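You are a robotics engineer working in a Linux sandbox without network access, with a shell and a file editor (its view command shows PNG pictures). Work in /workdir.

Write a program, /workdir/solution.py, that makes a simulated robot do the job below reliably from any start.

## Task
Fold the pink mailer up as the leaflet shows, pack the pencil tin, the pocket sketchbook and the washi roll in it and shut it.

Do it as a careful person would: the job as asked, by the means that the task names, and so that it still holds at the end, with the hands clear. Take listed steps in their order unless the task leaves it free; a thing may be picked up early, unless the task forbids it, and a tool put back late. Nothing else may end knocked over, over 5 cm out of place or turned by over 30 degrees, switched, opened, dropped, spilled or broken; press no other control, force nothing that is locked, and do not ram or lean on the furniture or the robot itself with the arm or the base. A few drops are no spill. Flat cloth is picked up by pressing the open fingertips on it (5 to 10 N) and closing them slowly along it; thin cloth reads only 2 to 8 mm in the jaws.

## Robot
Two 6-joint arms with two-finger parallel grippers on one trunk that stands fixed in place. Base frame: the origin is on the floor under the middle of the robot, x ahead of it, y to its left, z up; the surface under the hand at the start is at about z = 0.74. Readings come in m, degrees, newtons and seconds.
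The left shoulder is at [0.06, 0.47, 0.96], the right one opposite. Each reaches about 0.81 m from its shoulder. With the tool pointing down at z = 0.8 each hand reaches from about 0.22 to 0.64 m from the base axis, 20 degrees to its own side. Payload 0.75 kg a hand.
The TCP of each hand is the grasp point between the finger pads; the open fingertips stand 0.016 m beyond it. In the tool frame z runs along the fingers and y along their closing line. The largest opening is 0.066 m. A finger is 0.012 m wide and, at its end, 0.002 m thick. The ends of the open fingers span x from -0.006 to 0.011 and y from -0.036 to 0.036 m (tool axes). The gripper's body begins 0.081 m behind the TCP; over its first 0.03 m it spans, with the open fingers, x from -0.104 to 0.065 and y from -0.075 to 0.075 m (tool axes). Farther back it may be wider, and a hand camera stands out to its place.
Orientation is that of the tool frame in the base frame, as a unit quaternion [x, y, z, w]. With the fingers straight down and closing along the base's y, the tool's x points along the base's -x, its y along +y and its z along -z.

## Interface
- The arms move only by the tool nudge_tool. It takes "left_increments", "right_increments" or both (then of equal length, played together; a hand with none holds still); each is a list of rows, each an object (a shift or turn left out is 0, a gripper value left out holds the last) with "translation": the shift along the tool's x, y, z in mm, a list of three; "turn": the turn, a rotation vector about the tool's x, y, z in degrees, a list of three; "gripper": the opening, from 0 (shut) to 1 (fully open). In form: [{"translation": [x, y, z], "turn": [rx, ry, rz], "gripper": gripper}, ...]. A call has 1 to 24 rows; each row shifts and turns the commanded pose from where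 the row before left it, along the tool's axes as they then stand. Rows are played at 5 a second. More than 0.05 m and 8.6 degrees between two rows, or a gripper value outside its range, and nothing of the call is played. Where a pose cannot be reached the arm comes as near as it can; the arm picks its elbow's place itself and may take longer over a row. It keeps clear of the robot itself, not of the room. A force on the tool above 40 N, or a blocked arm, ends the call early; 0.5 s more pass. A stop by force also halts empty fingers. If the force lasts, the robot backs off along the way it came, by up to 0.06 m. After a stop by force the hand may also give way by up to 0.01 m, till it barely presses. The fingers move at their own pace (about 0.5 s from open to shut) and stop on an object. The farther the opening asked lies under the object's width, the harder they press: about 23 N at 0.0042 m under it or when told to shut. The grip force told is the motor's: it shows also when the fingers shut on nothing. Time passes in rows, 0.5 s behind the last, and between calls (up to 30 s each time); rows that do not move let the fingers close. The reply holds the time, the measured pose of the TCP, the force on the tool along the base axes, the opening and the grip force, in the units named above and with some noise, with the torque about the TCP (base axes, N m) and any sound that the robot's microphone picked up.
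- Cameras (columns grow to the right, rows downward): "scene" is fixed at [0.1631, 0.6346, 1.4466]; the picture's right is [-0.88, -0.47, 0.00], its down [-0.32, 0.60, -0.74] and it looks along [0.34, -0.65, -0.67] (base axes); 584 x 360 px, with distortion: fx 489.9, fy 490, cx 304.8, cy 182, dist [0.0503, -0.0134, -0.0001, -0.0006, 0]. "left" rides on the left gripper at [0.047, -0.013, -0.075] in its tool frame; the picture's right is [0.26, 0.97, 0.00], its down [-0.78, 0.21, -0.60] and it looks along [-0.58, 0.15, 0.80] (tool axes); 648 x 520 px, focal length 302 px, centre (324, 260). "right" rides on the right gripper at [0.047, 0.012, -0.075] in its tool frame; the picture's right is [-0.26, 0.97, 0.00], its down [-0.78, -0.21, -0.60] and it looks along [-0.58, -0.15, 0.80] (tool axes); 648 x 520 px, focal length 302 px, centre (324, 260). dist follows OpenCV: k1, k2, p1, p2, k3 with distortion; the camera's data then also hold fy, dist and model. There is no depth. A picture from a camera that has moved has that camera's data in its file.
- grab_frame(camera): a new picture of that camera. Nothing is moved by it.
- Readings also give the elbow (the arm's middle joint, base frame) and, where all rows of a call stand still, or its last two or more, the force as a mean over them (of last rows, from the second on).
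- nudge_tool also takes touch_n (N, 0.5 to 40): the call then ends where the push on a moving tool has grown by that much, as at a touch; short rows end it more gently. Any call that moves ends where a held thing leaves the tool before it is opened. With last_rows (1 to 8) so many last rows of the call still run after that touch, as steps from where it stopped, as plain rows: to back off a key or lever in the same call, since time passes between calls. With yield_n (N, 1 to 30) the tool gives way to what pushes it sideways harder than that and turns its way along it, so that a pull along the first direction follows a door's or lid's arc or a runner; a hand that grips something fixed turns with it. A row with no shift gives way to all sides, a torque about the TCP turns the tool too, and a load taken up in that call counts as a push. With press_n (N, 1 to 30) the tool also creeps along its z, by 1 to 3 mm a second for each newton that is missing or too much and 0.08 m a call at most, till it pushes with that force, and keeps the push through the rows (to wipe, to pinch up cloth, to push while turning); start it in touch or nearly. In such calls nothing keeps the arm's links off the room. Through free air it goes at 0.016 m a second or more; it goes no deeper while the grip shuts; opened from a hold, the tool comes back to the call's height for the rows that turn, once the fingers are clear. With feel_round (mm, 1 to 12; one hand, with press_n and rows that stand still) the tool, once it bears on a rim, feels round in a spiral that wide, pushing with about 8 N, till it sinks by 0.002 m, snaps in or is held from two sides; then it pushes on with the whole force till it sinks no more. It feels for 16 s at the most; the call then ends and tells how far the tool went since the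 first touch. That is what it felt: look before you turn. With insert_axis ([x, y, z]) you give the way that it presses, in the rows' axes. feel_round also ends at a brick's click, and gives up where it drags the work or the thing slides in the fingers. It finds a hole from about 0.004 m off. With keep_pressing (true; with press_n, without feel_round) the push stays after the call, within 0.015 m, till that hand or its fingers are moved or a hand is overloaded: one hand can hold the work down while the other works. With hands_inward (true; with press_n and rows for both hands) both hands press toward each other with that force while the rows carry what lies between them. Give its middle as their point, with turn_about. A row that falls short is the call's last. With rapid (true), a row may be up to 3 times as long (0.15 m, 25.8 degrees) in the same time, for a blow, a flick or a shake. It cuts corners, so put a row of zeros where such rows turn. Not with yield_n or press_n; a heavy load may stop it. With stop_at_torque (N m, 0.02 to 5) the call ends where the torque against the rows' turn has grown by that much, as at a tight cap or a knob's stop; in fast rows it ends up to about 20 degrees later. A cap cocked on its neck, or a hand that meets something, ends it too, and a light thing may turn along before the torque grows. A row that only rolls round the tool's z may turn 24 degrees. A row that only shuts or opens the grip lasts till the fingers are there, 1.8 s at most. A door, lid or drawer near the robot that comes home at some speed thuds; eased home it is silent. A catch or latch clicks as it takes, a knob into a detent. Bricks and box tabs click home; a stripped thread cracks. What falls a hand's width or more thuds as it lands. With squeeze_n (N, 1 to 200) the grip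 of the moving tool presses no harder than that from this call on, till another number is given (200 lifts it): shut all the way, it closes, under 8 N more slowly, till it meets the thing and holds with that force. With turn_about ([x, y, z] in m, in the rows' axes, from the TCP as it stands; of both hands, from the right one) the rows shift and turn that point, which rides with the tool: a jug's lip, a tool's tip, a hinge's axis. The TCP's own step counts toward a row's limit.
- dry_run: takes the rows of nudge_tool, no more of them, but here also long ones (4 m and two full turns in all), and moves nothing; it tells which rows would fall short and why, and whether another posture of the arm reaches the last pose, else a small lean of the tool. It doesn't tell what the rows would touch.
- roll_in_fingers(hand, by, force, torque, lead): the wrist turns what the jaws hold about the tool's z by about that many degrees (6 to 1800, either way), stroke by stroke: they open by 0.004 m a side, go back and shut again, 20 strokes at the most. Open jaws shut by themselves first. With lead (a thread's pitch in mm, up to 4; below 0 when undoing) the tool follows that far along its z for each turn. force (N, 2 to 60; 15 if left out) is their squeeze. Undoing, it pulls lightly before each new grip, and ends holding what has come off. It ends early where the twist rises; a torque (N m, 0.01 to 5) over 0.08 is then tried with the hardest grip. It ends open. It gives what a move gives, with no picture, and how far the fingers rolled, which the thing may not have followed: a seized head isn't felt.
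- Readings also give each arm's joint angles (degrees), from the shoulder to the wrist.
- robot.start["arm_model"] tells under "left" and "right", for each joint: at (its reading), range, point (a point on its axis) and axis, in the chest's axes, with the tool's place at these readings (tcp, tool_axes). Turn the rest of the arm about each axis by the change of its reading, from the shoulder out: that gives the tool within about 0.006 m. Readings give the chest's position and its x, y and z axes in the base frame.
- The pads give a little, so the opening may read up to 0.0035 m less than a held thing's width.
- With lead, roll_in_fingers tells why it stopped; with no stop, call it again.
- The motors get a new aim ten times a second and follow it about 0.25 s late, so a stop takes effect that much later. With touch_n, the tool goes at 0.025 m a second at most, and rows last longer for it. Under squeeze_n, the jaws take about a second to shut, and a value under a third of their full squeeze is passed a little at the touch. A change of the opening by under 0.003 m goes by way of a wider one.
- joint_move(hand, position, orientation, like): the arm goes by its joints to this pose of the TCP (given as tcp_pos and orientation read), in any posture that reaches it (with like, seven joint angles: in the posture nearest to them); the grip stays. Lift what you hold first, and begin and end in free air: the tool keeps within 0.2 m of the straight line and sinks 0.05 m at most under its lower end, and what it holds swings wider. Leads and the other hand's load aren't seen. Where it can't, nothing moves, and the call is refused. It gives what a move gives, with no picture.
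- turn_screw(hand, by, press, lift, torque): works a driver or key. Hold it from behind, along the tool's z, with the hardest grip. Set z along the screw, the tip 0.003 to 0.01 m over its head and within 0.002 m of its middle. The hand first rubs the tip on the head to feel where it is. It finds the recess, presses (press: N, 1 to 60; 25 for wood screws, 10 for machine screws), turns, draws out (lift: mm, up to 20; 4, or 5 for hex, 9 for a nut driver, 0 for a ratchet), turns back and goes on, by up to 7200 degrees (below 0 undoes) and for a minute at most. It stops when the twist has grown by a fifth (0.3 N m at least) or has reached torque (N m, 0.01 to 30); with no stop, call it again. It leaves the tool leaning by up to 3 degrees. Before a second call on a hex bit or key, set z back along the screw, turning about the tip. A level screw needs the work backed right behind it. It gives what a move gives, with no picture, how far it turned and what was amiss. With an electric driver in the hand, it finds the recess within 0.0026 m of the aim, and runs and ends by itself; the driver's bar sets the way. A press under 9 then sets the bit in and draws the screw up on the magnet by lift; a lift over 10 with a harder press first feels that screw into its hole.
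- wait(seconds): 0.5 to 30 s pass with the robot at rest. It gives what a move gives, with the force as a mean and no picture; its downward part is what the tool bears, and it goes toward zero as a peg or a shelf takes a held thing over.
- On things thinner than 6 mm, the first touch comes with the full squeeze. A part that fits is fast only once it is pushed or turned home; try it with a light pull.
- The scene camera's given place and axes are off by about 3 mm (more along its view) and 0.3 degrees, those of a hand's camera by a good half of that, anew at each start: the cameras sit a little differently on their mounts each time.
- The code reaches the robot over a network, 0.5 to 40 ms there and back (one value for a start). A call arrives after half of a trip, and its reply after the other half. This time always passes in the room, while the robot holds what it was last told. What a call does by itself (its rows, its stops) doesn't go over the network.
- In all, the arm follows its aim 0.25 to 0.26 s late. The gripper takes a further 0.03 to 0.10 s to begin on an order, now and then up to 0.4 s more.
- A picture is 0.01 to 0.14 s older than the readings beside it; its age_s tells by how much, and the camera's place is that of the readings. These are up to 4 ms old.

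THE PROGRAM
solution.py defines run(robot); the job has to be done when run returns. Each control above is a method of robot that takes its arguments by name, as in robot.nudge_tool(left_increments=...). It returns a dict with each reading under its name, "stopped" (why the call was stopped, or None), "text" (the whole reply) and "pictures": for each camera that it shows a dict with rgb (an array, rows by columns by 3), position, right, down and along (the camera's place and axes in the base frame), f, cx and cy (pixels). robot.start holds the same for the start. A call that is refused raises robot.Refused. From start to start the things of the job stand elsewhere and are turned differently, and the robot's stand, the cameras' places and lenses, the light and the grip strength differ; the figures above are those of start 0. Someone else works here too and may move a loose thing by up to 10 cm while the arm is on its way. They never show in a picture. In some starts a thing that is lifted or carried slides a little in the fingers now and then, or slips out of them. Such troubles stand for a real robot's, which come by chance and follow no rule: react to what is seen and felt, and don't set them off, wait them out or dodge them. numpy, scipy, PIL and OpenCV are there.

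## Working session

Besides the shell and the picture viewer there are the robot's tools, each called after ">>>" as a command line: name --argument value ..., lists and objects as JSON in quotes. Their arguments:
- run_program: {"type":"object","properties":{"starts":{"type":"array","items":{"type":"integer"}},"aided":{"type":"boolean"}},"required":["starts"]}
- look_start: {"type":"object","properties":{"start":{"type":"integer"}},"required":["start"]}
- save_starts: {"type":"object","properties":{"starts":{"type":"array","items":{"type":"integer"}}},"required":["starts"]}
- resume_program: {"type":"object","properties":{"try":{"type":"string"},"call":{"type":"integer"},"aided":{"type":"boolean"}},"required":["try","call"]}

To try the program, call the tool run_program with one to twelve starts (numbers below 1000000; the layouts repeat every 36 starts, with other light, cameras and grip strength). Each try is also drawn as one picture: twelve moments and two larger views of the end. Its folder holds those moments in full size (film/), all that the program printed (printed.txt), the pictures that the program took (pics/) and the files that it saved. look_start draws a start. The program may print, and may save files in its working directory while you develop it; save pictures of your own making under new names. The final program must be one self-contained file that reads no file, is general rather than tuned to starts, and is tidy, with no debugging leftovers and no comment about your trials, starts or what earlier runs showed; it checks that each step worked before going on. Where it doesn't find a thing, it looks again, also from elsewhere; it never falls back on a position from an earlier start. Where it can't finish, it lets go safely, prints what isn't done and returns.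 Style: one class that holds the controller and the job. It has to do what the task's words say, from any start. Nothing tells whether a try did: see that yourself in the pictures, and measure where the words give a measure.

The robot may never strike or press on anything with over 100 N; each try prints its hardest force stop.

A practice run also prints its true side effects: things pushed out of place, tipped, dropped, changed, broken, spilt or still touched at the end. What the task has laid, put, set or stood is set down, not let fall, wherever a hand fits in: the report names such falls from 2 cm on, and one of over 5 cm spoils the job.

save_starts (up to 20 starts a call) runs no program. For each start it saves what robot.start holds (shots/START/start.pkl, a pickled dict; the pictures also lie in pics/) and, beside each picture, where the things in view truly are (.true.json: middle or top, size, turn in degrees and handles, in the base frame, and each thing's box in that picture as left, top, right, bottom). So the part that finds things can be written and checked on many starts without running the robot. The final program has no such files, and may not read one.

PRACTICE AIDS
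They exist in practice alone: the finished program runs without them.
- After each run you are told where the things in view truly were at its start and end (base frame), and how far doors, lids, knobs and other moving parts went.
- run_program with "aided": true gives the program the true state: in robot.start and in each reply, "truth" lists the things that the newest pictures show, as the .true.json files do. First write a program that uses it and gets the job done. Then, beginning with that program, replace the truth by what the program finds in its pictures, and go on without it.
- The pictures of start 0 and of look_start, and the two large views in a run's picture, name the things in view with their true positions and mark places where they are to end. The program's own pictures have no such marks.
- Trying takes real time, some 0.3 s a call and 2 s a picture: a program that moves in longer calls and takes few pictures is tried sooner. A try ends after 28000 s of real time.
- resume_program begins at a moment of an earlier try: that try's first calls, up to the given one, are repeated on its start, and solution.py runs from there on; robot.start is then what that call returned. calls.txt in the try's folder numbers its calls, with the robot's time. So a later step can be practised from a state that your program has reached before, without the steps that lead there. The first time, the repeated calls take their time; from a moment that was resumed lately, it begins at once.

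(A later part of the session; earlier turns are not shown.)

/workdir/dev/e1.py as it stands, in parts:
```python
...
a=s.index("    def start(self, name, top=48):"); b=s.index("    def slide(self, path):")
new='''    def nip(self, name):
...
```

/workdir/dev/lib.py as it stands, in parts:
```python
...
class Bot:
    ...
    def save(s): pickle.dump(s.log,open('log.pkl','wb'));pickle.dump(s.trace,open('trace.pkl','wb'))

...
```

```bash
cd /workdir; cat src/c_job.py
```

```text
    # ------------------------------------------------------------ folding

    def placed(self, name, point, fold):
        """A point of a panel's outer face, and the pose of that panel."""
        T = panel_poses({**self.fold, **fold})[name]
        return apply(T, [*point, 0]), T

    def work(self, hand, stroke, hold=None, force=0., weights=(1, 1, 1)):
        """Holds the card down with the other hand and goes to the start of a stroke."""
        if hold:
            self.let_go()
            self.make_way(OTHER[hand], [hold, drawn_back(hold, 75)])
            self.hold(OTHER[hand], hold, force)
        self.make_way(hand, stroke)
        self.travel(hand, stroke[0])
        self.move(hand, stroke[1:2])
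        self.settle(hand, 1.5, 2, weights)

    def nip(self, name):
        """The best way to start a panel's fold: its rating, hand, lean, top angle and stroke. A leaning hand slips more easily."""
        out = PANELS[name].out
        axis = np.cross(out, Z)

        def stroke(hand, top, lean, edge, finger):
            outside, dip = self.nips[name, hand]
            R = spin(out, lean) @ aim(pointing(heading(-out), dip), out * finger)
            foot = np.array([*edge, CARD + sole(R, OPEN)]) - out * (OPEN - outside)
            down = way(foot, R, OPEN, -finger)
            turned = [way(foot, spin(axis, a) @ R, OPEN - 4, -finger, fold={name: a})
                      for a in (0, .8, 2.3, 3.8, *top * np.array([.25, .5, .75, 1, .8, .55]))]
            return [shifted(down, Z * 45), shifted(down, Z * 6), down, *turned, shifted(turned[-1], Z * 60)]

        best, tops = (-np.inf, None, 0, 0, []), (48, 44, 41) if name == 'front wall' else (48,)
        for top, lean, hand in itertools.product(tops, (0, 10, -10, 20, -20, 30, -30, 40, -40), HANDS[::-1]):
            flaw = abs(lean) / 6 + (48 - top) / 4 + 2.5 * self.slips.count((name, hand, lean))
            if 6 - flaw > best[0]:
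                strokes = [stroke(hand, top, lean, edge, finger) for edge in EDGES[name] for finger in (1, -1)]
                for room, ways in self.ranked(hand, strokes, [name])[:1]:
                    best = max(best, (min(room, 6) + min(room, 0) - flaw, hand, lean, top, ways), key=lambda option: option[0])
        return best

    def start(self, name):
        """Presses one fingertip on a flat panel, squeezes its edge with the other and turns it up till it keeps a little of the fold."""
        _, hand, lean, top, ways = self.nip(name)
        if not ways:
            raise Halt(f'the {name} is out of reach')
        self.say('nip', hand, _, ways[0].pose[:3, 2] * 100, top)
        self.work(hand, ways, weights=(1, 1, 0))
        press = self.bear_down(hand, ways[2], 18, 30)
        shut, *turned = [w._replace(gap=40, force=-press * Z) for w in ways[3:-1]]
        self.move(hand, [shut], rest=5, squeeze_n=12)
        self.say('closed', press, self.opening(hand), self.miss(hand), *self.nips[name, hand])
        caught, on_table = self.opening(hand) > 54, self.miss(hand) @ PANELS[name].out > .5
        if caught:
            self.move(hand, turned, 50)
            self.fold[name] = top * KEEPS - 8
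        if self.opening(hand) < 45:
            self.nips[name, hand] += 2 * (not caught and self.nips[name, hand][0] < 8), -.6 if on_table else .7
            self.slips.append((name, hand, lean))
        self.say('carried', press, self.opening(hand), self.miss(hand))
        w = self.here(hand)._replace(gap=OPEN)
        self.move(hand, [w, shifted(w, 0)], rest=2, squeeze_n=200)
        self.move(hand, [shifted(w, 60 * Z)])

    def slide(self, path):
        """Pinches a raised flap and slides the mailer by it through these poses, as far as the arm reaches."""
        def stroke(name, top, edge, lean, finger):
            out, rest = PANELS[name].out, self.fold[name]

            def at(a, gap, back=0.):
                point, T = self.placed(name, edge, {name: a})
                R = spin(np.cross(out, Z), max(0, 42 - a)) @ T[:3, :3] @ aim(spin(Z, lean) @ -out, Z * finger)
                clear = np.interp(a, (25, 42), (0, gap / 2)) - (0 if gap else CARD / 2)
                return way(point + R[:, 2] * depth - T[:3, 2] * clear + T[:3, :3] @ out * back, R, gap, -finger, fold={name: a})

            depth = min(20, (self.placed(name, edge, {})[0][2] - 3 - abs(lean) / 10) / np.sin(np.radians(46)))
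            held = [shifted(at(a, 0), 2 * Z) for a in np.linspace(max(rest, 42), max(rest, top), 3)]
            after = max(rest, top * KEEPS - 6)
            return ([shifted(at(rest, 30, depth + 14), 45 * Z), at(rest, 30, depth + 14), at(rest, 30), *held],
                    [shifted(at(max(after, 42), 0), 2 * Z), at(after, 30), at(after, 30, depth + 14), shifted(at(after, 30, depth + 14), 45 * Z)])

        def carried(w, pose):
            return w._replace(pose=inv(self.box) @ pose @ w.pose)

        flaps = [name for name in ('front wall', 'right inner wall', 'left inner wall')
                 if self.fold[name] > 9 and (name == 'front wall' or self.fold[name.replace('inner', 'outer')] < 15)]
        best = 0, 0
        for name, top, lean in itertools.product(flaps, (42, 66, 90), (0, 18, -18, 32, -32)):
            for edge, hand, finger in itertools.product(EDGES[name], HANDS[::-1], (1, -1)):
                there, away = stroke(name, top, edge, lean, finger)
                poses = np.array([carried(w, pose).pose for pose in path for w in (there[-1], *away)])
                rooms = np.minimum(self.reach(hand, poses, 30), hand_distance(poses, 30, self.things())).reshape(len(path), -1).min(1)
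                q = inverse(hand, self.box @ poses).reshape(len(path), -1, 6)
                swings = np.abs(q - np.r_[[inverse(hand, self.box @ there[-1].pose)], q[:-1, 0]][:, None]).max((1, 2))
                count = np.cumprod((rooms > 0) & (swings < 120)).sum()
                if count and (count, min(rooms[:count].min(), 6)) > best[:2]:
                    room = min(rooms[:count].min(), 6, self.clearance(hand, there, [name]))
                    if room > -3 and (count, room) > best[:2]:
                        best = count, room, hand, there, away
            if best[:2] == (len(path), 6):
                break
        if not best[0]:
            raise Halt('no flap to slide the mailer by')
        count, room, hand, there, away = best
        self.say('slide', hand, count, room, there[-1].fold, there[-1].pose[:3, 2] * 100)
        self.travel(OTHER[hand], self.parked(OTHER[hand]))
        self.work(hand, there)
        self.move(hand, there[2:3], 60)
        self.move(hand, there[3:4], 35, rest=4)
        self.say('pinched', self.opening(hand), self.miss(hand))
        self.move(hand, there[4:] + [carried(there[-1], pose) for pose in path[:count]], 80, rest=1)
        self.box = path[count - 1]
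        self.move(hand, away[:2], 50, rest=1)
        self.move(hand, away[2:])
        self.fold.update(away[-1].fold)
        return list(away[-1].fold)

    def lift(self, hand, crease, name, edges, top, spots, push, force=14.):
        """Gets a finger under the raised edge of a panel, folds the crease to the angle top and lets it set."""
        out = PANELS[crease].out
        axis, start = np.cross(out, Z), self.fold[crease]
        leans = np.array((0, 12, 24, 34)) * -SIDE[hand] * -out[1] if out[1] else (0, 12, -12, 24, -24)

        def stroke(first, last, edge, lean, finger):
            def under(a, load=1):
                point, T = self.placed(name, edge, {crease: a})
                slant, gap = np.interp(a, (25, 110), (first, last)), np.interp(a, (55, 95), (OPEN, 30))
                R = spin(out, lean) @ aim(pointing(heading(-out), slant), out * finger)
                steep = spin(axis, max(a, 85 - slant))
                depth = min(11 + sole(R, OPEN), point[2] - 2.5 - sole(R, OPEN)) if a < 77 else 11 + sole(R, OPEN)
                inward = -out * np.interp(a, (20, 60), (push, 0))
                w = way(point - steep @ out * depth, R, gap, finger, (T[:3, 2] * push + inward) * load, {crease: a})
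                return touching(w, apply(T, patch(name, *edge)), -steep[:, 2], finger)

            ways = [shifted(under(start), out * 10 + Z * 45), shifted(under(start), out * 10)]
            ways += [under(a) for a in np.linspace(start, top, int((top - start) / 12) + 2)]
            ways += [under(a, 0) for a in np.linspace(top, max(start, top * KEEPS - 10), 5)[1:]]
            return ways + [shifted(ways[-1], out * 8 + Z * 45)]

        strokes = itertools.starmap(stroke, itertools.product((22, 8), (8, 20, 32), edges, leans, (1, -1)))
        self.press_through(hand, *self.plan(hand, strokes, spots, [name]), force, 5)

    def press_through(self, hand, ways, hold, force, back):
        self.say('tool', ways[0].pose[:3, 2] * 100)
        self.work(hand, ways, hold, force)
        self.move(hand, ways[2:-back], 70, rest=3)
        self.say('pressed', self.miss(hand), self.miss(self.holding))
        self.move(hand, ways[-back:], 80)
        self.fold.update({name: max(self.fold[name], a * KEEPS - 7) for name, a in ways[-back - 1].fold.items()})

    def push(self, hand, crease, contact, top, spots, load, avoid=np.zeros((0, 3))):
        """Folds a crease that is already raised to the angle top, with shut fingertips on the outer face of a panel."""
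        angles = np.linspace(self.fold[crease], top, int((top - self.fold[crease]) / 18) + 2)
        contacts = [contact(a) for a in angles]
        places = list(itertools.starmap(self.placed, contacts))
        arm = np.concatenate([where - np.outer(np.arange(90, 220, 20), pointing(90 + 90 * SIDE[hand], 35)) for where, _ in places])
        cloud = np.concatenate([widened(arm, 70), self.obstacles()] + [card_points({**self.fold, **fold}) for *_, fold in contacts])
        _, hold = self.best_hold(*self.holds(OTHER[hand], spots), cloud, 6)
        if hold is None:
            raise Halt('no room to hold the mailer')
        self.say('hold', round(_), apply(hold.pose, TIP), hold.pose[:3, 2] * 100)
        others = np.r_[thinned(widened(self.arm_points(OTHER[hand], hold), 8), 12), self.things()]
        ways = [Way(pose, 0., T[:3, 2] * load, fold)
                for pose, (_, T), (*_, fold) in zip(self.route(hand, contacts, others, avoid), places, contacts)]
        near = shifted(ways[0], -unit(ways[0].force * [1, 1, 0]) * 9)
        back = [shifted(w, 0) for w in ways[max(0, np.searchsorted(angles, top * KEEPS - 4) - 1):-1][::-1]]
        stroke = [shifted(near, -near.pose[:3, 2] * 35), near, *ways, *back, shifted(back[-1], -back[-1].pose[:3, 2] * 35)]
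        self.press_through(hand, stroke, hold, 22, len(back) + 1)

    def bend_back_wall(self):
        """Pushes the lid forward, first by its wing and then ever lower down, so that no other crease gives way."""
        def contact(a):
            x, y = [np.interp(a, (40, 75, 95), stops) for stops in ((103, 62, 45), (184, 152, 128))]
            return 'lid' if x < 72 else 'right lid wing', (x, y), {'back wall': a}

        self.push('right', 'back wall', contact, 156, [(-135, -10), (-120, -10)], 3)

    def swing(self, hand, end):
        """Pushes an ear round its upright crease, low down so that its wall gives way but little, and never from behind the lid's wing."""
        name, wall, s = f'{hand} {end} ear', f'{end} wall', SIDE[hand]

        def contact(a):
            y = np.sign(PANELS[name].outline[0, 1]) * (51.5 + np.interp(a, (0, 16), (15, 12)) / np.sin(np.radians(self.fold[wall])))
            return name, (s * 117, y), {name: a, wall: self.fold[wall] + np.interp(a, (0, 16, 60, 160), (0, 8, 2, -6))}

        wing = f'{hand} lid wing'
        swept = [apply(panel_poses({**self.fold, 'back wall': self.fold['back wall'] + a})[wing], panel_points(wing)) for a in range(-35, 26, 10)]
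        self.push(hand, name, contact, 164, [(-10 * s, 0), (-25 * s, 0), (-45 * s, 0)], 1.5, thinned(np.concatenate(swept), 12))

    def brace(self, hand, *ends):
        """Presses on the ears of one side and draws them on till their walls stand upright; with both, it goes on holding the box."""
        s, ears, walls = SIDE[hand], [f'{hand} {end} ear' for end in ends], [f'{end} wall' for end in ends]
        wing = f'{hand} lid wing'  # gives way if the hand brushes it
        self.let_go()

        def points(x, fold):
            found = [self.placed(ear, (x * s, np.sign(PANELS[ear].outline[0, 1]) * (171.2 - .59 * x)), fold)[0] for ear in ears]
            return found[0], found[-1] + Y / 100

        x = next((x for x in range(116, 123) if norm(np.subtract(*points(x, {}))[:2]) < OPEN + 5), 123)

        def stroke(turn, tilt, finger):
            def at(t, force):
                fold = {name: self.fold[name] + (91 - self.fold[name]) * t for name in walls + ears}
                front, back = points(x, fold)
                R = aim(pointing(heading(back - front) + (90 - turn) * s, tilt), (back - front) * finger)
                lower = unit(R[:, 2] * 61 + R[:, 0] * 22 * np.sign(R[2, 0]))
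                tip = (front + back) / 2 + lower * 14 + R[:, 0] * 5.5 * np.sign(R[2, 0])
                return way(tip, R, np.clip(norm((back - front)[:2]) - 5, 0, OPEN), 0, -Z * force, {**fold, wing: self.fold[wing] / 3})

            last = [at(1, 18)] if ends[1:] else [at(.4, 1), shifted(at(.4, 0), Z * 40 + s * 15 * X)]
            return [shifted(at(0, 0), Z * 50 + s * 15 * X), shifted(at(0, 0), Z * 10), at(0, 9), at(.5, 9), at(1, 9), *last]

        strokes = itertools.starmap(stroke, itertools.product((0,) if ends[1:] else (0, 20, 35), (56, 50, 62), (1, -1)))
        ways = self.roomiest(hand, strokes, ears)
        self.work(hand, ways)
        self.move(hand, ways[2:5], 15, rest=1)
        self.say('braced', x, self.opening(hand), self.miss(hand))
        self.move(hand, ways[5:], 50)
        self.fold.update({name: ways[-1].fold[name] for name in walls + ears})
        if ends[1:]:
            self.holding = hand

    def trim_walls(self, hand, to=87.5):
        """Rolls, shifts and closes the bracing fingers along with the ears under them, so that both walls come to the same angle."""
        w, (front, back) = self.here(hand), (to - self.fold[wall] for wall in WALLS)
        pose = frame(p=[0, .45, 0] * np.array(front - back) - .3 * (front + back) * Z) @ w.pose @ frame(spin(Z, 1.25 * (front - back) / w.pose[0, 2]))
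        self.move(hand, [w._replace(pose=pose, gap=w.gap - .9 * max(0, front + back))], 5, rest=1)
        self.say('braced', 'trim', front, back, self.opening(hand), self.miss(hand))
        self.fold.update(dict.fromkeys(WALLS, to))

    def open_lid(self, hand, to):
        """Bends the lid back, out of the hands' way."""
        def stroke(x, azimuth, tilt, roll):
            def at(a):
                point, T = self.placed('lid', (x * SIDE[hand], 195), {'lid': a})
                R = aim(pointing(90 + azimuth * SIDE[hand], tilt + (a - to) / 4), spin(Z, roll) @ X)
                return way(point + T[:3, 2] * 6, R, fold={'lid': a})
< truncated lines 240-313 >
...(f'no room to press the {names[1]}')
        self.say('seat', free, apply(pinch.pose, TIP), pinch.pose[:3, 2] * 100, apply(press.pose, TIP), press.pose[:3, 2] * 100, press.pose[:3, 0] * 100)
        return pinch, press

    def pinch(self, hand):
        """Pinches the rolled wall low down, which takes its tab along the base to the slot."""
        w = self.here(hand)
        w = shifted(w, (80 * SIDE[hand] - apply(w.pose, TIP)[0]) * X)
        for lower in 0, 3, 6:
            self.move(hand, [shifted(w, -SIDE[hand] * 5 * X - lower * Z)._replace(gap=22)], 40, squeeze_n=200)
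            self.move(hand, [shifted(w, -lower * Z)._replace(gap=0)], 10, rest=3)
            self.say('released', self.opening(hand), self.miss(hand))
            if self.opening(hand) < 11:
                break
        return 6.5 < self.opening(hand) < 11

    def press_home(self, hand):
        """Keeps the rolled wall lightly pinched while the other hand presses on its ridge, here and there, till the tab clicks."""
        far, clicks, out, (pinch, press) = OTHER[hand], self.clicks, SIDE[hand] * X, self.pinch_and_press(hand)

        def clicked(*gaps):
            for gap in gaps:
                if self.clicks == clicks:
                    self.move(hand, [pinch._replace(gap=gap)], rest=2, squeeze_n=200)
                    self.say('seated', 'gap', gap, self.opening(hand), self.now[f'{hand}_grasp_force'])
            return self.clicks > clicks

        self.move(hand, [shifted(self.here(hand), -2 * out)._replace(gap=16)], rest=1)
        self.move(hand, [shifted(pinch, -2 * out)._replace(gap=16), pinch], 40, rest=5, squeeze_n=10)
        self.let_go()
        self.say('seated', 'free', self.opening(hand), self.now[f'{hand}_grasp_force'])
        if clicked():
            return
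        press = shifted(press, X * self.miss(hand)[0])
        away = shifted(press, 12 * Z - 60 * press.pose[:3, 2])
        self.travel(far, away)
        for off, limit in (0, 27), (2, 30), (-1, 31), (3.5, 31), (1, 32), (-2.5, 32), (0, 32), (5, 32):
            over = shifted(press, Z * 9 + out * off)
            self.move(far, [over], 50)
            self.settle(far, 1.2, 3, (1, .3, 0))
            for force in 6, 11, 16, 21, 25, 28, 31, 34:
                self.move(far, [shifted(over, -10 * Z)._replace(force=force * (.1 * out - Z))], 25, rest=1)
                if clicked() or norm(self.now[f'{far}_force']) > limit or self.miss(far)[2] < -7:
                    break
            self.say('seated', off, force, norm(self.now[f'{far}_force']), self.miss(far))
            if self.miss(far)[2] > -7:
                clicked(12.5, 0, 12.5)
            self.move(far, [over], 40)
            if clicked(0, 12.5, 8):
                break
        self.move(far, [away])

    def seat(self, hand):
        """Brings the tab of a rolled wall home."""
        clicks = self.clicks
        if self.pinch(hand) and self.clicks == clicks:
            self.press_home(hand)
        w = self.here(hand)._replace(gap=26)
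        self.move(hand, [w], rest=2, squeeze_n=200)
        if self.clicks > clicks:
            self.latched.append(hand)
            self.fold.update(zip([f'{hand} {part}' for part in SIDE_WALL], (90, 86, 94, 90, 90)))
            self.move(hand, [shifted(w, -65 * w.pose[:3, 2])])
        elif not self.holding:
            self.travel(OTHER[hand], self.parked(OTHER[hand]))

    def from_side(self, hand, T, slant, finger):
        """The tool's axes for fingers that come from the side and close across a panel that lies at T."""
        return T[:3, :3] @ aim(spin(Z, slant * SIDE[hand]) @ X * -SIDE[hand], Z * finger)

    def hold_lid(self, hand):
        """Pinches the lid from the side, across its flat wing."""
        s, name, T = SIDE[hand], f'{hand} lid wing', panel_poses(self.fold)['lid']
        self.let_go()

        def stroke(slant, finger):
            R = self.from_side(hand, T, slant, finger)
            grip = way(apply(T, [52 * s, 160, CARD / 2]), R, 56)
            return [shifted(grip, -far * R[:, 2]) for far in (125, 90, 45, 0)]

        ways = self.roomiest(hand, itertools.starmap(stroke, itertools.product((12, 0, 24), (1, -1))), [name, 'lid'])
        self.work(hand, ways)
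        self.move(hand, ways[2:], 80)
        self.move(hand, [ways[-1]._replace(gap=0)], rest=4)
        self.say('lid held', self.opening(hand), self.miss(hand))
        self.holding, self.way_out, self.fold[name] = hand, ways[::-1], 0.

    def bend(self, hand, crease, name, ys, top, spots=()):
        """Pinches a panel from the side and turns it round a crease."""
        s, start, rest = SIDE[hand], self.fold[crease], top * KEEPS - 8

        def stroke(slant, y, finger):
            def at(a, gap=0, back=0):
                T = panel_poses({**self.fold, crease: a})[name]
                R = self.from_side(hand, T, slant, finger)
                return way(apply(T, [50 * s, y, CARD / 2]) - back * R[:, 2], R, gap, fold={crease: a})

            clear = 28 if name == 'tuck flap' else 85
            return [at(start, 44, clear + 40), at(start, 44, clear), at(start, 44), *map(at, np.linspace(start, top, 10)),
                    *map(at, np.linspace(top, rest, 5)), at(rest, 36), at(rest, 36, clear + 30)]

        strokes = itertools.starmap(stroke, itertools.product((0, 12, -12, 24, 36), ys, (1, -1)))
        ways, hold = self.plan(hand, strokes, spots, [name, 'lid', f'{hand} lid wing'])
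        self.work(hand, ways, hold, 18)
        self.move(hand, ways[2:3], 60)
        self.move(hand, ways[3:4], rest=5, squeeze_n=14)
        self.say('pinched', self.opening(hand), self.miss(hand))
        self.move(hand, ways[4:13], 80, rest=2)
        self.say('bent', self.opening(hand), self.miss(hand))
        self.move(hand, ways[13:-2], 80)
        self.move(hand, ways[-2:-1], rest=2, squeeze_n=200)
        self.move(hand, ways[-1:])
        self.fold.update(ways[-1].fold)

    def fold_wing(self, hand):
        """One finger takes the wing round while the other goes behind the lid; then the two press it flat and hold the lid."""
        s, name, T = SIDE[hand], f'{hand} lid wing', panel_poses(self.fold)['lid']

        def stroke(slant, finger):
            R = self.from_side(hand, T, slant, finger)

            def at(x, z, a, gap=46, load=0):
                force = T[:3, :3] @ spin(Y, -s * a) @ Z * load
                return way(apply(T, [s * (72 + x), 168 + max(0, x - 10) * np.tan(np.radians(slant)), z]), R, gap, finger, force, {name: a})

            arc = [at(38 * np.cos(np.radians(a)), 38 * np.sin(np.radians(a)), a, load=1.3 * (a > 0)) for a in np.linspace(-25, 90, 7)]
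            return [at(105, -18, 0), at(66, -18, 0), *arc, at(-26, 36, 126, load=1.7), at(-44, 34, 142, 42, 1.5),
                    at(-54, 21, 157, 25), at(-59, 10, 170, 0),
                    at(-56, 21, 157, 25), at(-52, 40, 132), at(-44, 61, 102, OPEN), at(10, 61, 102, OPEN), at(70, 61, 102, OPEN)]

        strokes = itertools.starmap(stroke, itertools.product((12, 0, 24), (1, -1)))
        ways = self.roomiest(hand, strokes, [name, 'lid'])
        self.work(hand, ways)
        self.move(hand, ways[2:-7], 70)
        self.move(hand, ways[-7:-5], 30, rest=3)
        self.say('wing pressed', self.opening(hand), self.miss(hand))
        self.let_go()
        self.fold.update(ways[-1].fold)
        self.holding, self.way_out = hand, ways[-5:]

    def lower_lid(self, hand, to=68):
        """Draws the lid forward from behind with shut fingers, so that its wings enter the box."""
        s, start = SIDE[hand], self.fold['lid']

        def stroke(x, lean, roll):
            def at(a):
                fold = {'lid': a, 'back wall': np.interp(a, (-30, 20), (self.fold['back wall'], 90))}
                corner, T = self.placed('lid', (x * s, 214.4), fold)
                R = aim(spin(Y, lean * s) @ -Z, spin(Z, roll) @ X)
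                down = unit(R[:, 2] * np.interp(a, (0, 20), (1, 0)) - T[:3, 1] * np.interp(a, (0, 20), (0, 1)))
                return touching(way(corner + down * 30, R, force=T[:3, 2], fold=fold), apply(T, patch('lid', x * s, 198)),
                                unit(Y * np.interp(a, (0, 20), (1, 0)) - T[:3, 2] * np.interp(a, (0, 20), (0, 1))))

            ways = list(map(at, np.linspace(start, to, int((to - start) / 12) + 2)))
            near, back = shifted(ways[0], 10 * Y), [shifted(at(a), 0) for a in np.linspace(to, to - 40, 4)[1:]]
            return [shifted(near, -125 * near.pose[:3, 2]), shifted(near, -45 * near.pose[:3, 2]), near, *ways, *back, shifted(back[-1], 70 * Z)]

        strokes = itertools.starmap(stroke, itertools.product((25, 40), (16, 24, 32, 8), (90, 270, 0, 180)))
        ways, hold = self.plan(hand, strokes, [(-85.5 * s, y, 66) for y in (0, -20)], LID)
        self.work(hand, ways, hold, 18)
        self.move(hand, ways[2:-4], 60, rest=1)
        self.say('lowered', self.miss(hand))
        self.move(hand, ways[-4:], 50)
        self.fold.update({'lid': 21., 'back wall': 90.})

    def tuck(self, hand):
        """Two fingers straddle the lid's front edge, bend the flap in behind the front wall and bring the lid down."""
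        s, lid, flap = SIDE[hand], self.fold['lid'], self.fold['tuck flap']
        stages = [*np.linspace((lid, flap), (50, 121), 6), (60, 120), (69, 116), (73, 104, 14, 42), (75, 100, 8)]
        if lid > 62:
            stages = [(lid - 4, flap, 8), (lid, flap, 8)]
        stages += [(max(lid, 82), 96, 8), (91, 90, 16)]

        def stroke(x, lean, finger):
            def at(lid, flap, tilt=None, gap=OPEN):
                fold = {'lid': lid, 'tuck flap': flap, 'back wall': 90}
                rear, front = self.placed('lid', (x * s, 177), fold)[0], self.placed('tuck flap', (x * s, 247), fold)[0]
                across, gap = (unit(rear - front), norm(rear - front)) if tilt is None else (spin(X, tilt) @ Y, gap)
                R = aim(spin(across, lean * s) @ np.cross(across, X), across * finger)
                return way(rear + R[:, 2] * -5.5 * np.sin(np.radians(lean)), R, gap, finger, -Z * np.clip(lid / 5 - 12, 0, 3), fold)

            ways = list(itertools.starmap(at, stages))
            return [drawn_back(ways[0], 65), shifted(ways[0], -14 * ways[0].pose[:3, 2]), *ways]

        strokes = itertools.starmap(stroke, itertools.product((20, 35), (8, 16, 24, 0), (1, -1)))
        ways, hold = self.plan(hand, strokes, [] if self.holding else [(-84.5 * s, y, 66) for y in (0, -20)], LID)
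        self.work(hand, ways, hold, 18)
        self.move(hand, ways[2:-4], 40)
        self.move(hand, ways[-4:], 15)
        self.press_shut(hand, ways[-1])

    def press_shut(self, hand, w):
        """With one fingertip on the lid and the other before the front wall, draws the walls upright so that the flap wedges."""
        press = self.bear_down(hand, w, 17, 28)
        closed, down = shifted(w, 6 * Y + 4.5 * Z)._replace(gap=31, force=-press * Z), self.miss(hand)[2] < 3.5
        self.say('on lid', self.miss(hand))
        self.move(hand, [closed], 5, rest=4, squeeze_n=14)
        self.say('shut', self.opening(hand), self.miss(hand))
        self.move(hand, [shifted(closed, 2 * Z)._replace(gap=56), shifted(closed, 14 * Z)._replace(gap=56)], 15, squeeze_n=200)
        self.move(hand, [drawn_back(closed, 70)._replace(gap=56)])
        self.fold.update({'front wall': 90., 'back wall': 90., 'lid': 89. if down else 78., 'tuck flap': 88. if down else 99.})

    # ------------------------------------------------------------ packing

    def pick_and_put(self, hand, name):
        """Ways down to a thing and down to its spot, where it leans a little away from the side wall."""
        (pose, size), (x, y) = self.places[name], THINGS[name].spot
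        here, there = inv(self.box) @ pose, frame(spin(Y, -x / 4), [x, y, CARD + size[0] * abs(x) / 460])

        def best(T, turns, tilt, roll, raised, heights, gap):
            R = spin(Y, roll) @ aim(pointing(90, tilt), X)
            lows = [way(apply(T, Z * (3.5 + sole(R, OPEN) + raised)), T[:3, :3] @ spin(Z, turn) @ R, gap) for turn in turns]
            return self.ranked(hand, [[shifted(low, -far * low.pose[:3, 2]) for far in heights] for low in lows], enough=6.)[:1]

        options, self.carrying = [(-20., None, None)], name
        for roll, tilt in itertools.product((0, 7, -7, 14, -14), (0, 10, -10, 20, -20, 30, -30, 40, -40)):
            put_tilt, turns = np.clip(tilt, -20, 20), range(0, 360, 30 if size[0] == size[1] else 180)
            flaw = abs(roll) / 3 + abs(tilt - put_tilt) / 6
            if abs(roll) * size[0] < 500 and all(rating < 6 - flaw for rating, *_ in options):
                picks = best(here, turns, tilt, roll, max(0, abs(roll) * .43 - 1.5), (90, 28, 0), min(OPEN, size[0] + 22 - abs(roll) / 2))
                puts = picks and best(there, (0, 180), put_tilt, 0, size[1] * abs(tilt - put_tilt) / 115, (115, 28, 0), size[0] + 7)
                options += [(min(pick[0], put[0]) - flaw, pick[1], put[1]) for pick in picks for put in puts]
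        self.carrying = None
        return max(options, key=lambda option: option[0])

    def pack(self, name):
        """Takes a thing from where it was seen and sets it down in the box."""
        hand, (pose, size) = 'left', self.places[name]
        _, pick, put = self.pick_and_put(hand, name)
        if not pick:
            raise Halt(f'the {name} is out of reach')
        self.say('pack', name, _, pick[0].pose[:3, 2] * 100, put[0].pose[:3, 2] * 100)
        self.make_way(hand, pick + put)
        self.travel(hand, pick[0])
        misfit, place = find_thing(self.shot(hand), name, self.floor)
        self.say('again', misfit, place and place.pose[:3, 3] - pose[:3, 3])
        if misfit > 30 or norm(place.pose[:3, 3] - pose[:3, 3]) > 8:
            raise Halt(f'the {name} has moved')
        self.move(hand, pick[1:2])
        self.settle(hand, 1.5, 2)
        self.move(hand, pick[2:], 30)
        if self.miss(hand)[2] > 7:
            raise Halt(f'a finger stands on the {name}')
        self.settle(hand, 1.5, 1, (0, 0, 1))
        self.move(hand, [pick[2]._replace(gap=0)], rest=5, squeeze_n=18)
        self.say('gripped', self.opening(hand), self.miss(hand))
        if abs(self.opening(hand) + 1.5 - size[0]) > 4:
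            raise Halt(f'the {name} is not in the fingers')
        self.carrying, off = name, (self.miss(hand)[2] + .5) * Z
        self.move(hand, [shifted(pick[2], 30 * Z)._replace(gap=0), pick[0]._replace(gap=0)], 80)
        self.travel(hand, put[0]._replace(gap=0))
        self.move(hand, [put[1]._replace(gap=0)], 80)
        self.settle(hand, 1.2, 3)
        self.move(hand, [shifted(put[2], off)._replace(gap=0, force=-2 * Z)], 30, rest=1)
        self.say('put', self.opening(hand), self.miss(hand))
        self.carrying, self.places[name] = None, Place(self.box @ frame(p=[*THINGS[name].spot, CARD]), size)
        self.move(hand, [shifted(put[2], off)], rest=3, squeeze_n=200)
        self.move(hand, put[1::-1], 60)
```

```bash
cd /workdir; ./o 125_start70 600 630; ls runs/125_start70; ls runs/125_start70/pics | tail -20; ls runs/125_start70/film; tail -40 runs/125_start70/out.txt
```

```text
600 . r 1 F [3.3 2. -2.5] ask [0. 0. 0.] tip [45.7 173.4 130.3] miss [-0.4 -0.7 -1.4] gap 0.0 bias [0.3 0.8 -0.8]
601 . r 24 F [4.1 4.6 -0.2] ask [-0.4 0. -0.9] tip [39.9 13.2 125.1] miss [-0.1 24.9 30.5] gap 0.0 bias [0.3 0.8 -0.8]
602 . r 6 F [1.4 0.1 3.5] ask [-0.4 0. -0.9] tip [39.5 -10.1 95.5] miss [-0.5 1.5 1. ] gap 0.0 bias [0.3 0.8 -0.8]
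602 lowered [-0.5 1.5 1. ]
603 . r 13 F [-0.5 -0.8 -2.4] ask [0. 0. 0.] tip [39.6 24.6 201.1] miss [-0.4 -0.4 1.6] gap 0.0 bias [0.3 0.8 -0.8]
603 travel right 28 11 3
604 . r 4 F [5.2 3.3 -0.4] ask [0. 0. 0.] tip [114. 3.4 218.5] miss [-1.4 -0.3 2.7] gap 66.0 bias [0.3 0.8 -0.8]
607 LOOK 234/392 (349,-49,-94) d(-1,1,-0) L=16
607 LOOK 234/392 (349,-49,-94) d(-1,1,-0) L=16
607 travel right 31 14 3
608 . r 4 F [-4.2 -2. -0.4] ask [0. 0. 0.] tip [108.1 46.1 218.1] miss [0.2 -0.3 -2.3] gap 66.0 bias [0.3 0.8 -0.8]
611 LOOK 240/388 (347,-49,-94) d(0,-1,1) L=20
611 room right lid -0.8
611 travel right 28 14 16
612 . r 17 F [-5.3 -3.9 0.3] ask [0. 0. 0.] tip [36.6 28.5 202.7] miss [1.4 -0.7 -1. ] gap 60.2 bias [0.3 0.8 -0.8]
613 . r 3 F [1.7 0.7 1.9] ask [0. 0. 0.] tip [27.2 16.7 152.5] miss [0.6 -0.8 -1. ] gap 60.2 bias [0.3 0.8 -0.8]
614 . r 20 F [-0.7 1.1 3.5] ask [0. 0. -1.8] tip [20.5 -29.7 77.2] miss [-0.4 -5.3 -2.6] gap 36.4 bias [0.3 0.8 -0.8]
615 . r 20 F [-2.4 -5.8 18.2] ask [0. 0. -3.] tip [21.4 -35.3 65.9] miss [0.5 7.9 8. ] gap 66.0 bias [0.3 0.8 -0.8]
616 . r 3 F [-1.1 -6.5 22.6] ask [0. 0. -8.] tip [21.9 -34.6 65.1] miss [1. 8.6 7.2] gap 66.0 bias [0.3 0.8 -0.8]
617 . r 1 F [0.1 -6.9 27.7] ask [0. 0. -12.5] tip [22.2 -34.5 65. ] miss [1.3 8.7 7.1] gap 66.0 bias [0.3 0.8 -0.8]
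617 on lid [1.3 8.7 7.1]
618 . r 12 F [2.3 0. 10.4] ask [0. 0. -12.5] tip [22.4 -30. 68.8] miss [1.5 7.2 6.4] gap 44.7 bias [0.3 0.8 -0.8]
618 shut 44.7 [1.5 7.2 6.4]
619 . r 5 F [-0.6 0.2 -3.6] ask [0. 0. 0.] tip [20.9 -37. 75.8] miss [0. 0.2 -0.6] gap 55.6 bias [0.3 0.8 -0.8]
620 . r 3 F [1.9 4.4 -1.4] ask [0. 0. 0.] tip [34.1 -46.6 131.8] miss [-1.5 -0.3 1.6] gap 55.6 bias [0.3 0.8 -0.8]
621 . l 3 F [0.2 0.1 -4.2] ask [0. 0. 0.] tip [-80.5 -4.9 74.7] miss [0.2 -2.1 -0.5] gap 0.0 bias [0.4 0.5 -0.5]
622 . l 3 F [-0.4 -0.1 -3.6] ask [0. 0. 0.] tip [-95. -3.8 138.6] miss [1. -1.4 0. ] gap 0.0 bias [0.4 0.5 -0.5]
622 travel right 23 14 15
623 . r 16 F [0.8 0.5 -4.2] ask [0. 0. 0.] tip [281.6 -0.6 266.7] miss [-0.2 0.8 2.7] gap 55.6 bias [0.3 0.8 -0.8]
623 travel left 40 14 3
624 . l 4 F [0.7 -1.3 -3. ] ask [0. 0. 0.] tip [-91.3 -19.5 226. ] miss [1.3 -0.4 0.8] gap 65.9 bias [0.4 0.5 -0.5]
624 travel right 40 14 6
625 . r 8 F [0. -0.1 1.5] ask [0. 0. 0.] tip [115.1 -3.1 213.4] miss [0.4 1.5 -1.6] gap 65.7 bias [0.3 0.8 -0.8]
628 LOOK 412/618 (348,-51,-94) d(2,1,0) L=88 TF=99
628 FINISHED
628 travel left 40 14 14
629 . l 15 F [3.6 -2.8 1.2] ask [0. 0. 0.] tip [-378.4 -43.7 267.6] miss [0.1 2.6 3.6] gap 65.9 bias [0.4 0.5 -0.4]
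629 travel right 40 14 6
630 . r 8 F [1.4 -0.1 -1.2] ask [0. 0. 0.] tip [280.1 -2.4 267.3] miss [0.1 1. 3.3] gap 65.7 bias [0.3 0.8 -0.8]
630 MARK end 1500s rss349
calls.txt
film
film.png
log.pkls
out.txt
pics
printed.txt
solution.py
state0.pkl
state101.pkl
state119.pkl
state136.pkl
state151.pkl
state166.pkl
state182.pkl
state203.pkl
state219.pkl
state238.pkl
state256.pkl
state276.pkl
state291.pkl
state301.pkl
state374.pkl
state389.pkl
state406.pkl
state440.pkl
state46.pkl
state462.pkl
state496.pkl
state520.pkl
state535.pkl
state576.pkl
state591.pkl
state61.pkl
state630.pkl
state74.pkl
state88.pkl
629_right.json
629_right.png
643_scene.json
643_scene.png
644_left.json
644_left.png
645_right.json
645_right.png
647_scene.json
647_scene.png
648_left.json
648_left.png
649_right.json
649_right.png
664_scene.json
664_scene.png
665_left.json
665_left.png
666_right.json
666_right.png
00_0s.png
01_83s.png
02_183s.png
03_319s.png
04_471s.png
05_588s.png
06_725s.png
07_848s.png
08_894s.png
09_952s.png
10_1093s.png
11_1140s.png
600 . r 1 F [ 3.3  2.  -2.5] ask [0. 0. 0.] tip [ 45.7 173.4 130.3] miss [-0.4 -0.7 -1.4] gap 0.0 bias [ 0.3  0.8 -0.8]
601 . r 24 F [ 4.1  4.6 -0.2] ask [-0.4  0.  -0.9] tip [ 39.9  13.2 125.1] miss [-0.1 24.9 30.5] gap 0.0 bias [ 0.3  0.8 -0.8]
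602 . r 6 F [1.4 0.1 3.5] ask [-0.4  0.  -0.9] tip [ 39.5 -10.1  95.5] miss [-0.5  1.5  1. ] gap 0.0 bias [ 0.3  0.8 -0.8]
602 lowered [-0.5  1.5  1. ]
603 . r 13 F [-0.5 -0.8 -2.4] ask [0. 0. 0.] tip [ 39.6  24.6 201.1] miss [-0.4 -0.4  1.6] gap 0.0 bias [ 0.3  0.8 -0.8]
603 travel right 28 11 3
604 . r 4 F [ 5.2  3.3 -0.4] ask [0. 0. 0.] tip [114.    3.4 218.5] miss [-1.4 -0.3  2.7] gap 66.0 bias [ 0.3  0.8 -0.8]
607 LOOK 234/392 (349,-49,-94) d(-1,1,-0) L=16
607 LOOK 234/392 (349,-49,-94) d(-1,1,-0) L=16
607 travel right 31 14 3
608 . r 4 F [-4.2 -2.  -0.4] ask [0. 0. 0.] tip [108.1  46.1 218.1] miss [ 0.2 -0.3 -2.3] gap 66.0 bias [ 0.3  0.8 -0.8]
611 LOOK 240/388 (347,-49,-94) d(0,-1,1) L=20
611 room right lid -0.8
611 travel right 28 14 16
612 . r 17 F [-5.3 -3.9  0.3] ask [0. 0. 0.] tip [ 36.6  28.5 202.7] miss [ 1.4 -0.7 -1. ] gap 60.2 bias [ 0.3  0.8 -0.8]
613 . r 3 F [1.7 0.7 1.9] ask [0. 0. 0.] tip [ 27.2  16.7 152.5] miss [ 0.6 -0.8 -1. ] gap 60.2 bias [ 0.3  0.8 -0.8]
614 . r 20 F [-0.7  1.1  3.5] ask [ 0.   0.  -1.8] tip [ 20.5 -29.7  77.2] miss [-0.4 -5.3 -2.6] gap 36.4 bias [ 0.3  0.8 -0.8]
615 . r 20 F [-2.4 -5.8 18.2] ask [ 0.  0. -3.] tip [ 21.4 -35.3  65.9] miss [0.5 7.9 8. ] gap 66.0 bias [ 0.3  0.8 -0.8]
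616 . r 3 F [-1.1 -6.5 22.6] ask [ 0.  0. -8.] tip [ 21.9 -34.6  65.1] miss [1.  8.6 7.2] gap 66.0 bias [ 0.3  0.8 -0.8]
617 . r 1 F [ 0.1 -6.9 27.7] ask [  0.    0.  -12.5] tip [ 22.2 -34.5  65. ] miss [1.3 8.7 7.1] gap 66.0 bias [ 0.3  0.8 -0.8]
617 on lid [1.3 8.7 7.1]
618 . r 12 F [ 2.3  0.  10.4] ask [  0.    0.  -12.5] tip [ 22.4 -30.   68.8] miss [1.5 7.2 6.4] gap 44.7 bias [ 0.3  0.8 -0.8]
618 shut 44.7 [1.5 7.2 6.4]
619 . r 5 F [-0.6  0.2 -3.6] ask [0. 0. 0.] tip [ 20.9 -37.   75.8] miss [ 0.   0.2 -0.6] gap 55.6 bias [ 0.3  0.8 -0.8]
620 . r 3 F [ 1.9  4.4 -1.4] ask [0. 0. 0.] tip [ 34.1 -46.6 131.8] miss [-1.5 -0.3  1.6] gap 55.6 bias [ 0.3  0.8 -0.8]
621 . l 3 F [ 0.2  0.1 -4.2] ask [0. 0. 0.] tip [-80.5  -4.9  74.7] miss [ 0.2 -2.1 -0.5] gap 0.0 bias [ 0.4  0.5 -0.5]
622 . l 3 F [-0.4 -0.1 -3.6] ask [0. 0. 0.] tip [-95.   -3.8 138.6] miss [ 1.  -1.4  0. ] gap 0.0 bias [ 0.4  0.5 -0.5]
622 travel right 23 14 15
623 . r 16 F [ 0.8  0.5 -4.2] ask [0. 0. 0.] tip [281.6  -0.6 266.7] miss [-0.2  0.8  2.7] gap 55.6 bias [ 0.3  0.8 -0.8]
623 travel left 40 14 3
624 . l 4 F [ 0.7 -1.3 -3. ] ask [0. 0. 0.] tip [-91.3 -19.5 226. ] miss [ 1.3 -0.4  0.8] gap 65.9 bias [ 0.4  0.5 -0.5]
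624 travel right 40 14 6
625 . r 8 F [ 0.  -0.1  1.5] ask [0. 0. 0.] tip [115.1  -3.1 213.4] miss [ 0.4  1.5 -1.6] gap 65.7 bias [ 0.3  0.8 -0.8]
628 LOOK 412/618 (348,-51,-94) d(2,1,0) L=88 TF=99
628 FINISHED
628 travel left 40 14 14
629 . l 15 F [ 3.6 -2.8  1.2] ask [0. 0. 0.] tip [-378.4  -43.7  267.6] miss [0.1 2.6 3.6] gap 65.9 bias [ 0.4  0.5 -0.4]
629 travel right 40 14 6
630 . r 8 F [ 1.4 -0.1 -1.2] ask [0. 0. 0.] tip [280.1  -2.4 267.3] miss [0.1 1.  3.3] gap 65.7 bias [ 0.3  0.8 -0.8]
630 MARK end 1500s cpu79 rss349
```

```bash
cd /workdir; python - <<'E'
from PIL import Image
ims=[Image.open(f'runs/125_start70/pics/{n}.png').convert('RGB') for n in ('664_scene','665_left','666_right')]
W=Image.new('RGB',(1296,520+720))
W.paste(ims[1],(0,0));W.paste(ims[2],(648,0));W.paste(ims[0].resize((1168,720),Image.LANCZOS),(0,520))
W.save('view/a.png')
E
cat runs/125_start70/printed.txt | tail -5; for n in 36 37 43 48 50 51 58 60 65 67 69 70; do echo "== $n"; grep -a "on lid\| shut " runs/125_start$n/out.txt; grep -a LOOK runs/125_start$n/out.txt | tail -1; done
```

```text
== 36
576 MARK STAGE shut the lid 1403s cpu81 rss351
596 on lid [ 2.5  2.3 -3.4]
597 shut 35.8 [ 5.5  1.3 -3.6]
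606 LOOK 404/624 (342,2,-91) d(0,-0,1) L=88 TF=93
== 37
576 MARK STAGE shut the lid 1358s cpu78 rss367
613 on lid [ 2.9  2.6 -1.7]
614 shut 39.2 [ 5.2  2.1 -2.4]
623 LOOK 606/777 (350,-1,-94) d(1,1,0) L=88 TF=86
== 43
522 MARK STAGE shut the lid 1191s cpu65 rss349
558 on lid [ 4.5  4.2 -2.3]
559 shut 33.6 [ 6.6  1.3 -2.5]
568 LOOK 383/632 (347,2,-94) d(0,-0,1) L=88 TF=88
== 48
582 MARK STAGE shut the lid 1400s cpu75 rss371
617 on lid [ 4.3  3.2 -3.2]
618 shut 36.3 [ 7.6  0.7 -3.5]
627 LOOK 408/619 (346,-1,-94) d(1,0,-0) L=87 TF=88
== 50
565 MARK STAGE shut the lid 1331s cpu74 rss343
603 on lid [ 4.9  3.6 -2.6]
604 shut 37.5 [ 7.3  4.  -2.9]
613 LOOK 432/598 (350,-1,-93) d(-0,3,0) L=86 TF=88
== 51
586 MARK STAGE shut the lid 1394s cpu83 rss397
622 on lid [ 2.5  0.2 -2.4]
623 shut 33.0 [ 4.4  0.7 -2.2]
642 on lid [ 3.2  1.4 -1.1]
643 shut 39.4 [ 4.3  3.9 -2. ]
653 LOOK 463/659 (344,-1,-93) d(2,3,1) L=88 TF=87
== 58
554 MARK STAGE shut the lid 1278s cpu67 rss383
592 on lid [ 1.6  1.1 -1.9]
593 shut 34.5 [ 5.  -1.3 -2.5]
603 LOOK 451/671 (349,-55,-94) d(-1,-0,0) L=88 TF=88
== 60
510 MARK STAGE shut the lid 1222s cpu62 rss350
545 on lid [ 2.5  1.3 -3.9]
546 shut 36.7 [ 3.6 -0.8 -3.8]
555 LOOK 471/661 (349,0,-94) d(1,-2,1) L=87 TF=90
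== 65
537 MARK STAGE shut the lid 1288s cpu64 rss347
572 on lid [ 4.6  1.6 -3.9]
573 shut 34.2 [ 5.7 -0.5 -3.8]
582 LOOK 528/696 (347,1,-94) d(0,0,0) L=88 TF=87
== 67
577 MARK STAGE shut the lid 1336s cpu74 rss355
615 on lid [ 4.2  2.9 -2.4]
616 shut 39.9 [ 6.8  2.5 -3.2]
625 LOOK 507/751 (349,0,-93) d(0,-1,0) L=90 TF=90
== 69
558 MARK STAGE shut the lid 1254s cpu68 rss389
611 LOOK 541/788 (314,-25,-116) d(-0,-3,-1) L=90 TF=85
== 70
576 MARK STAGE shut the lid 1339s cpu72 rss349
617 on lid [1.3 8.7 7.1]
618 shut 44.7 [1.5 7.2 6.4]
628 LOOK 412/618 (348,-51,-94) d(2,1,0) L=88 TF=99
```

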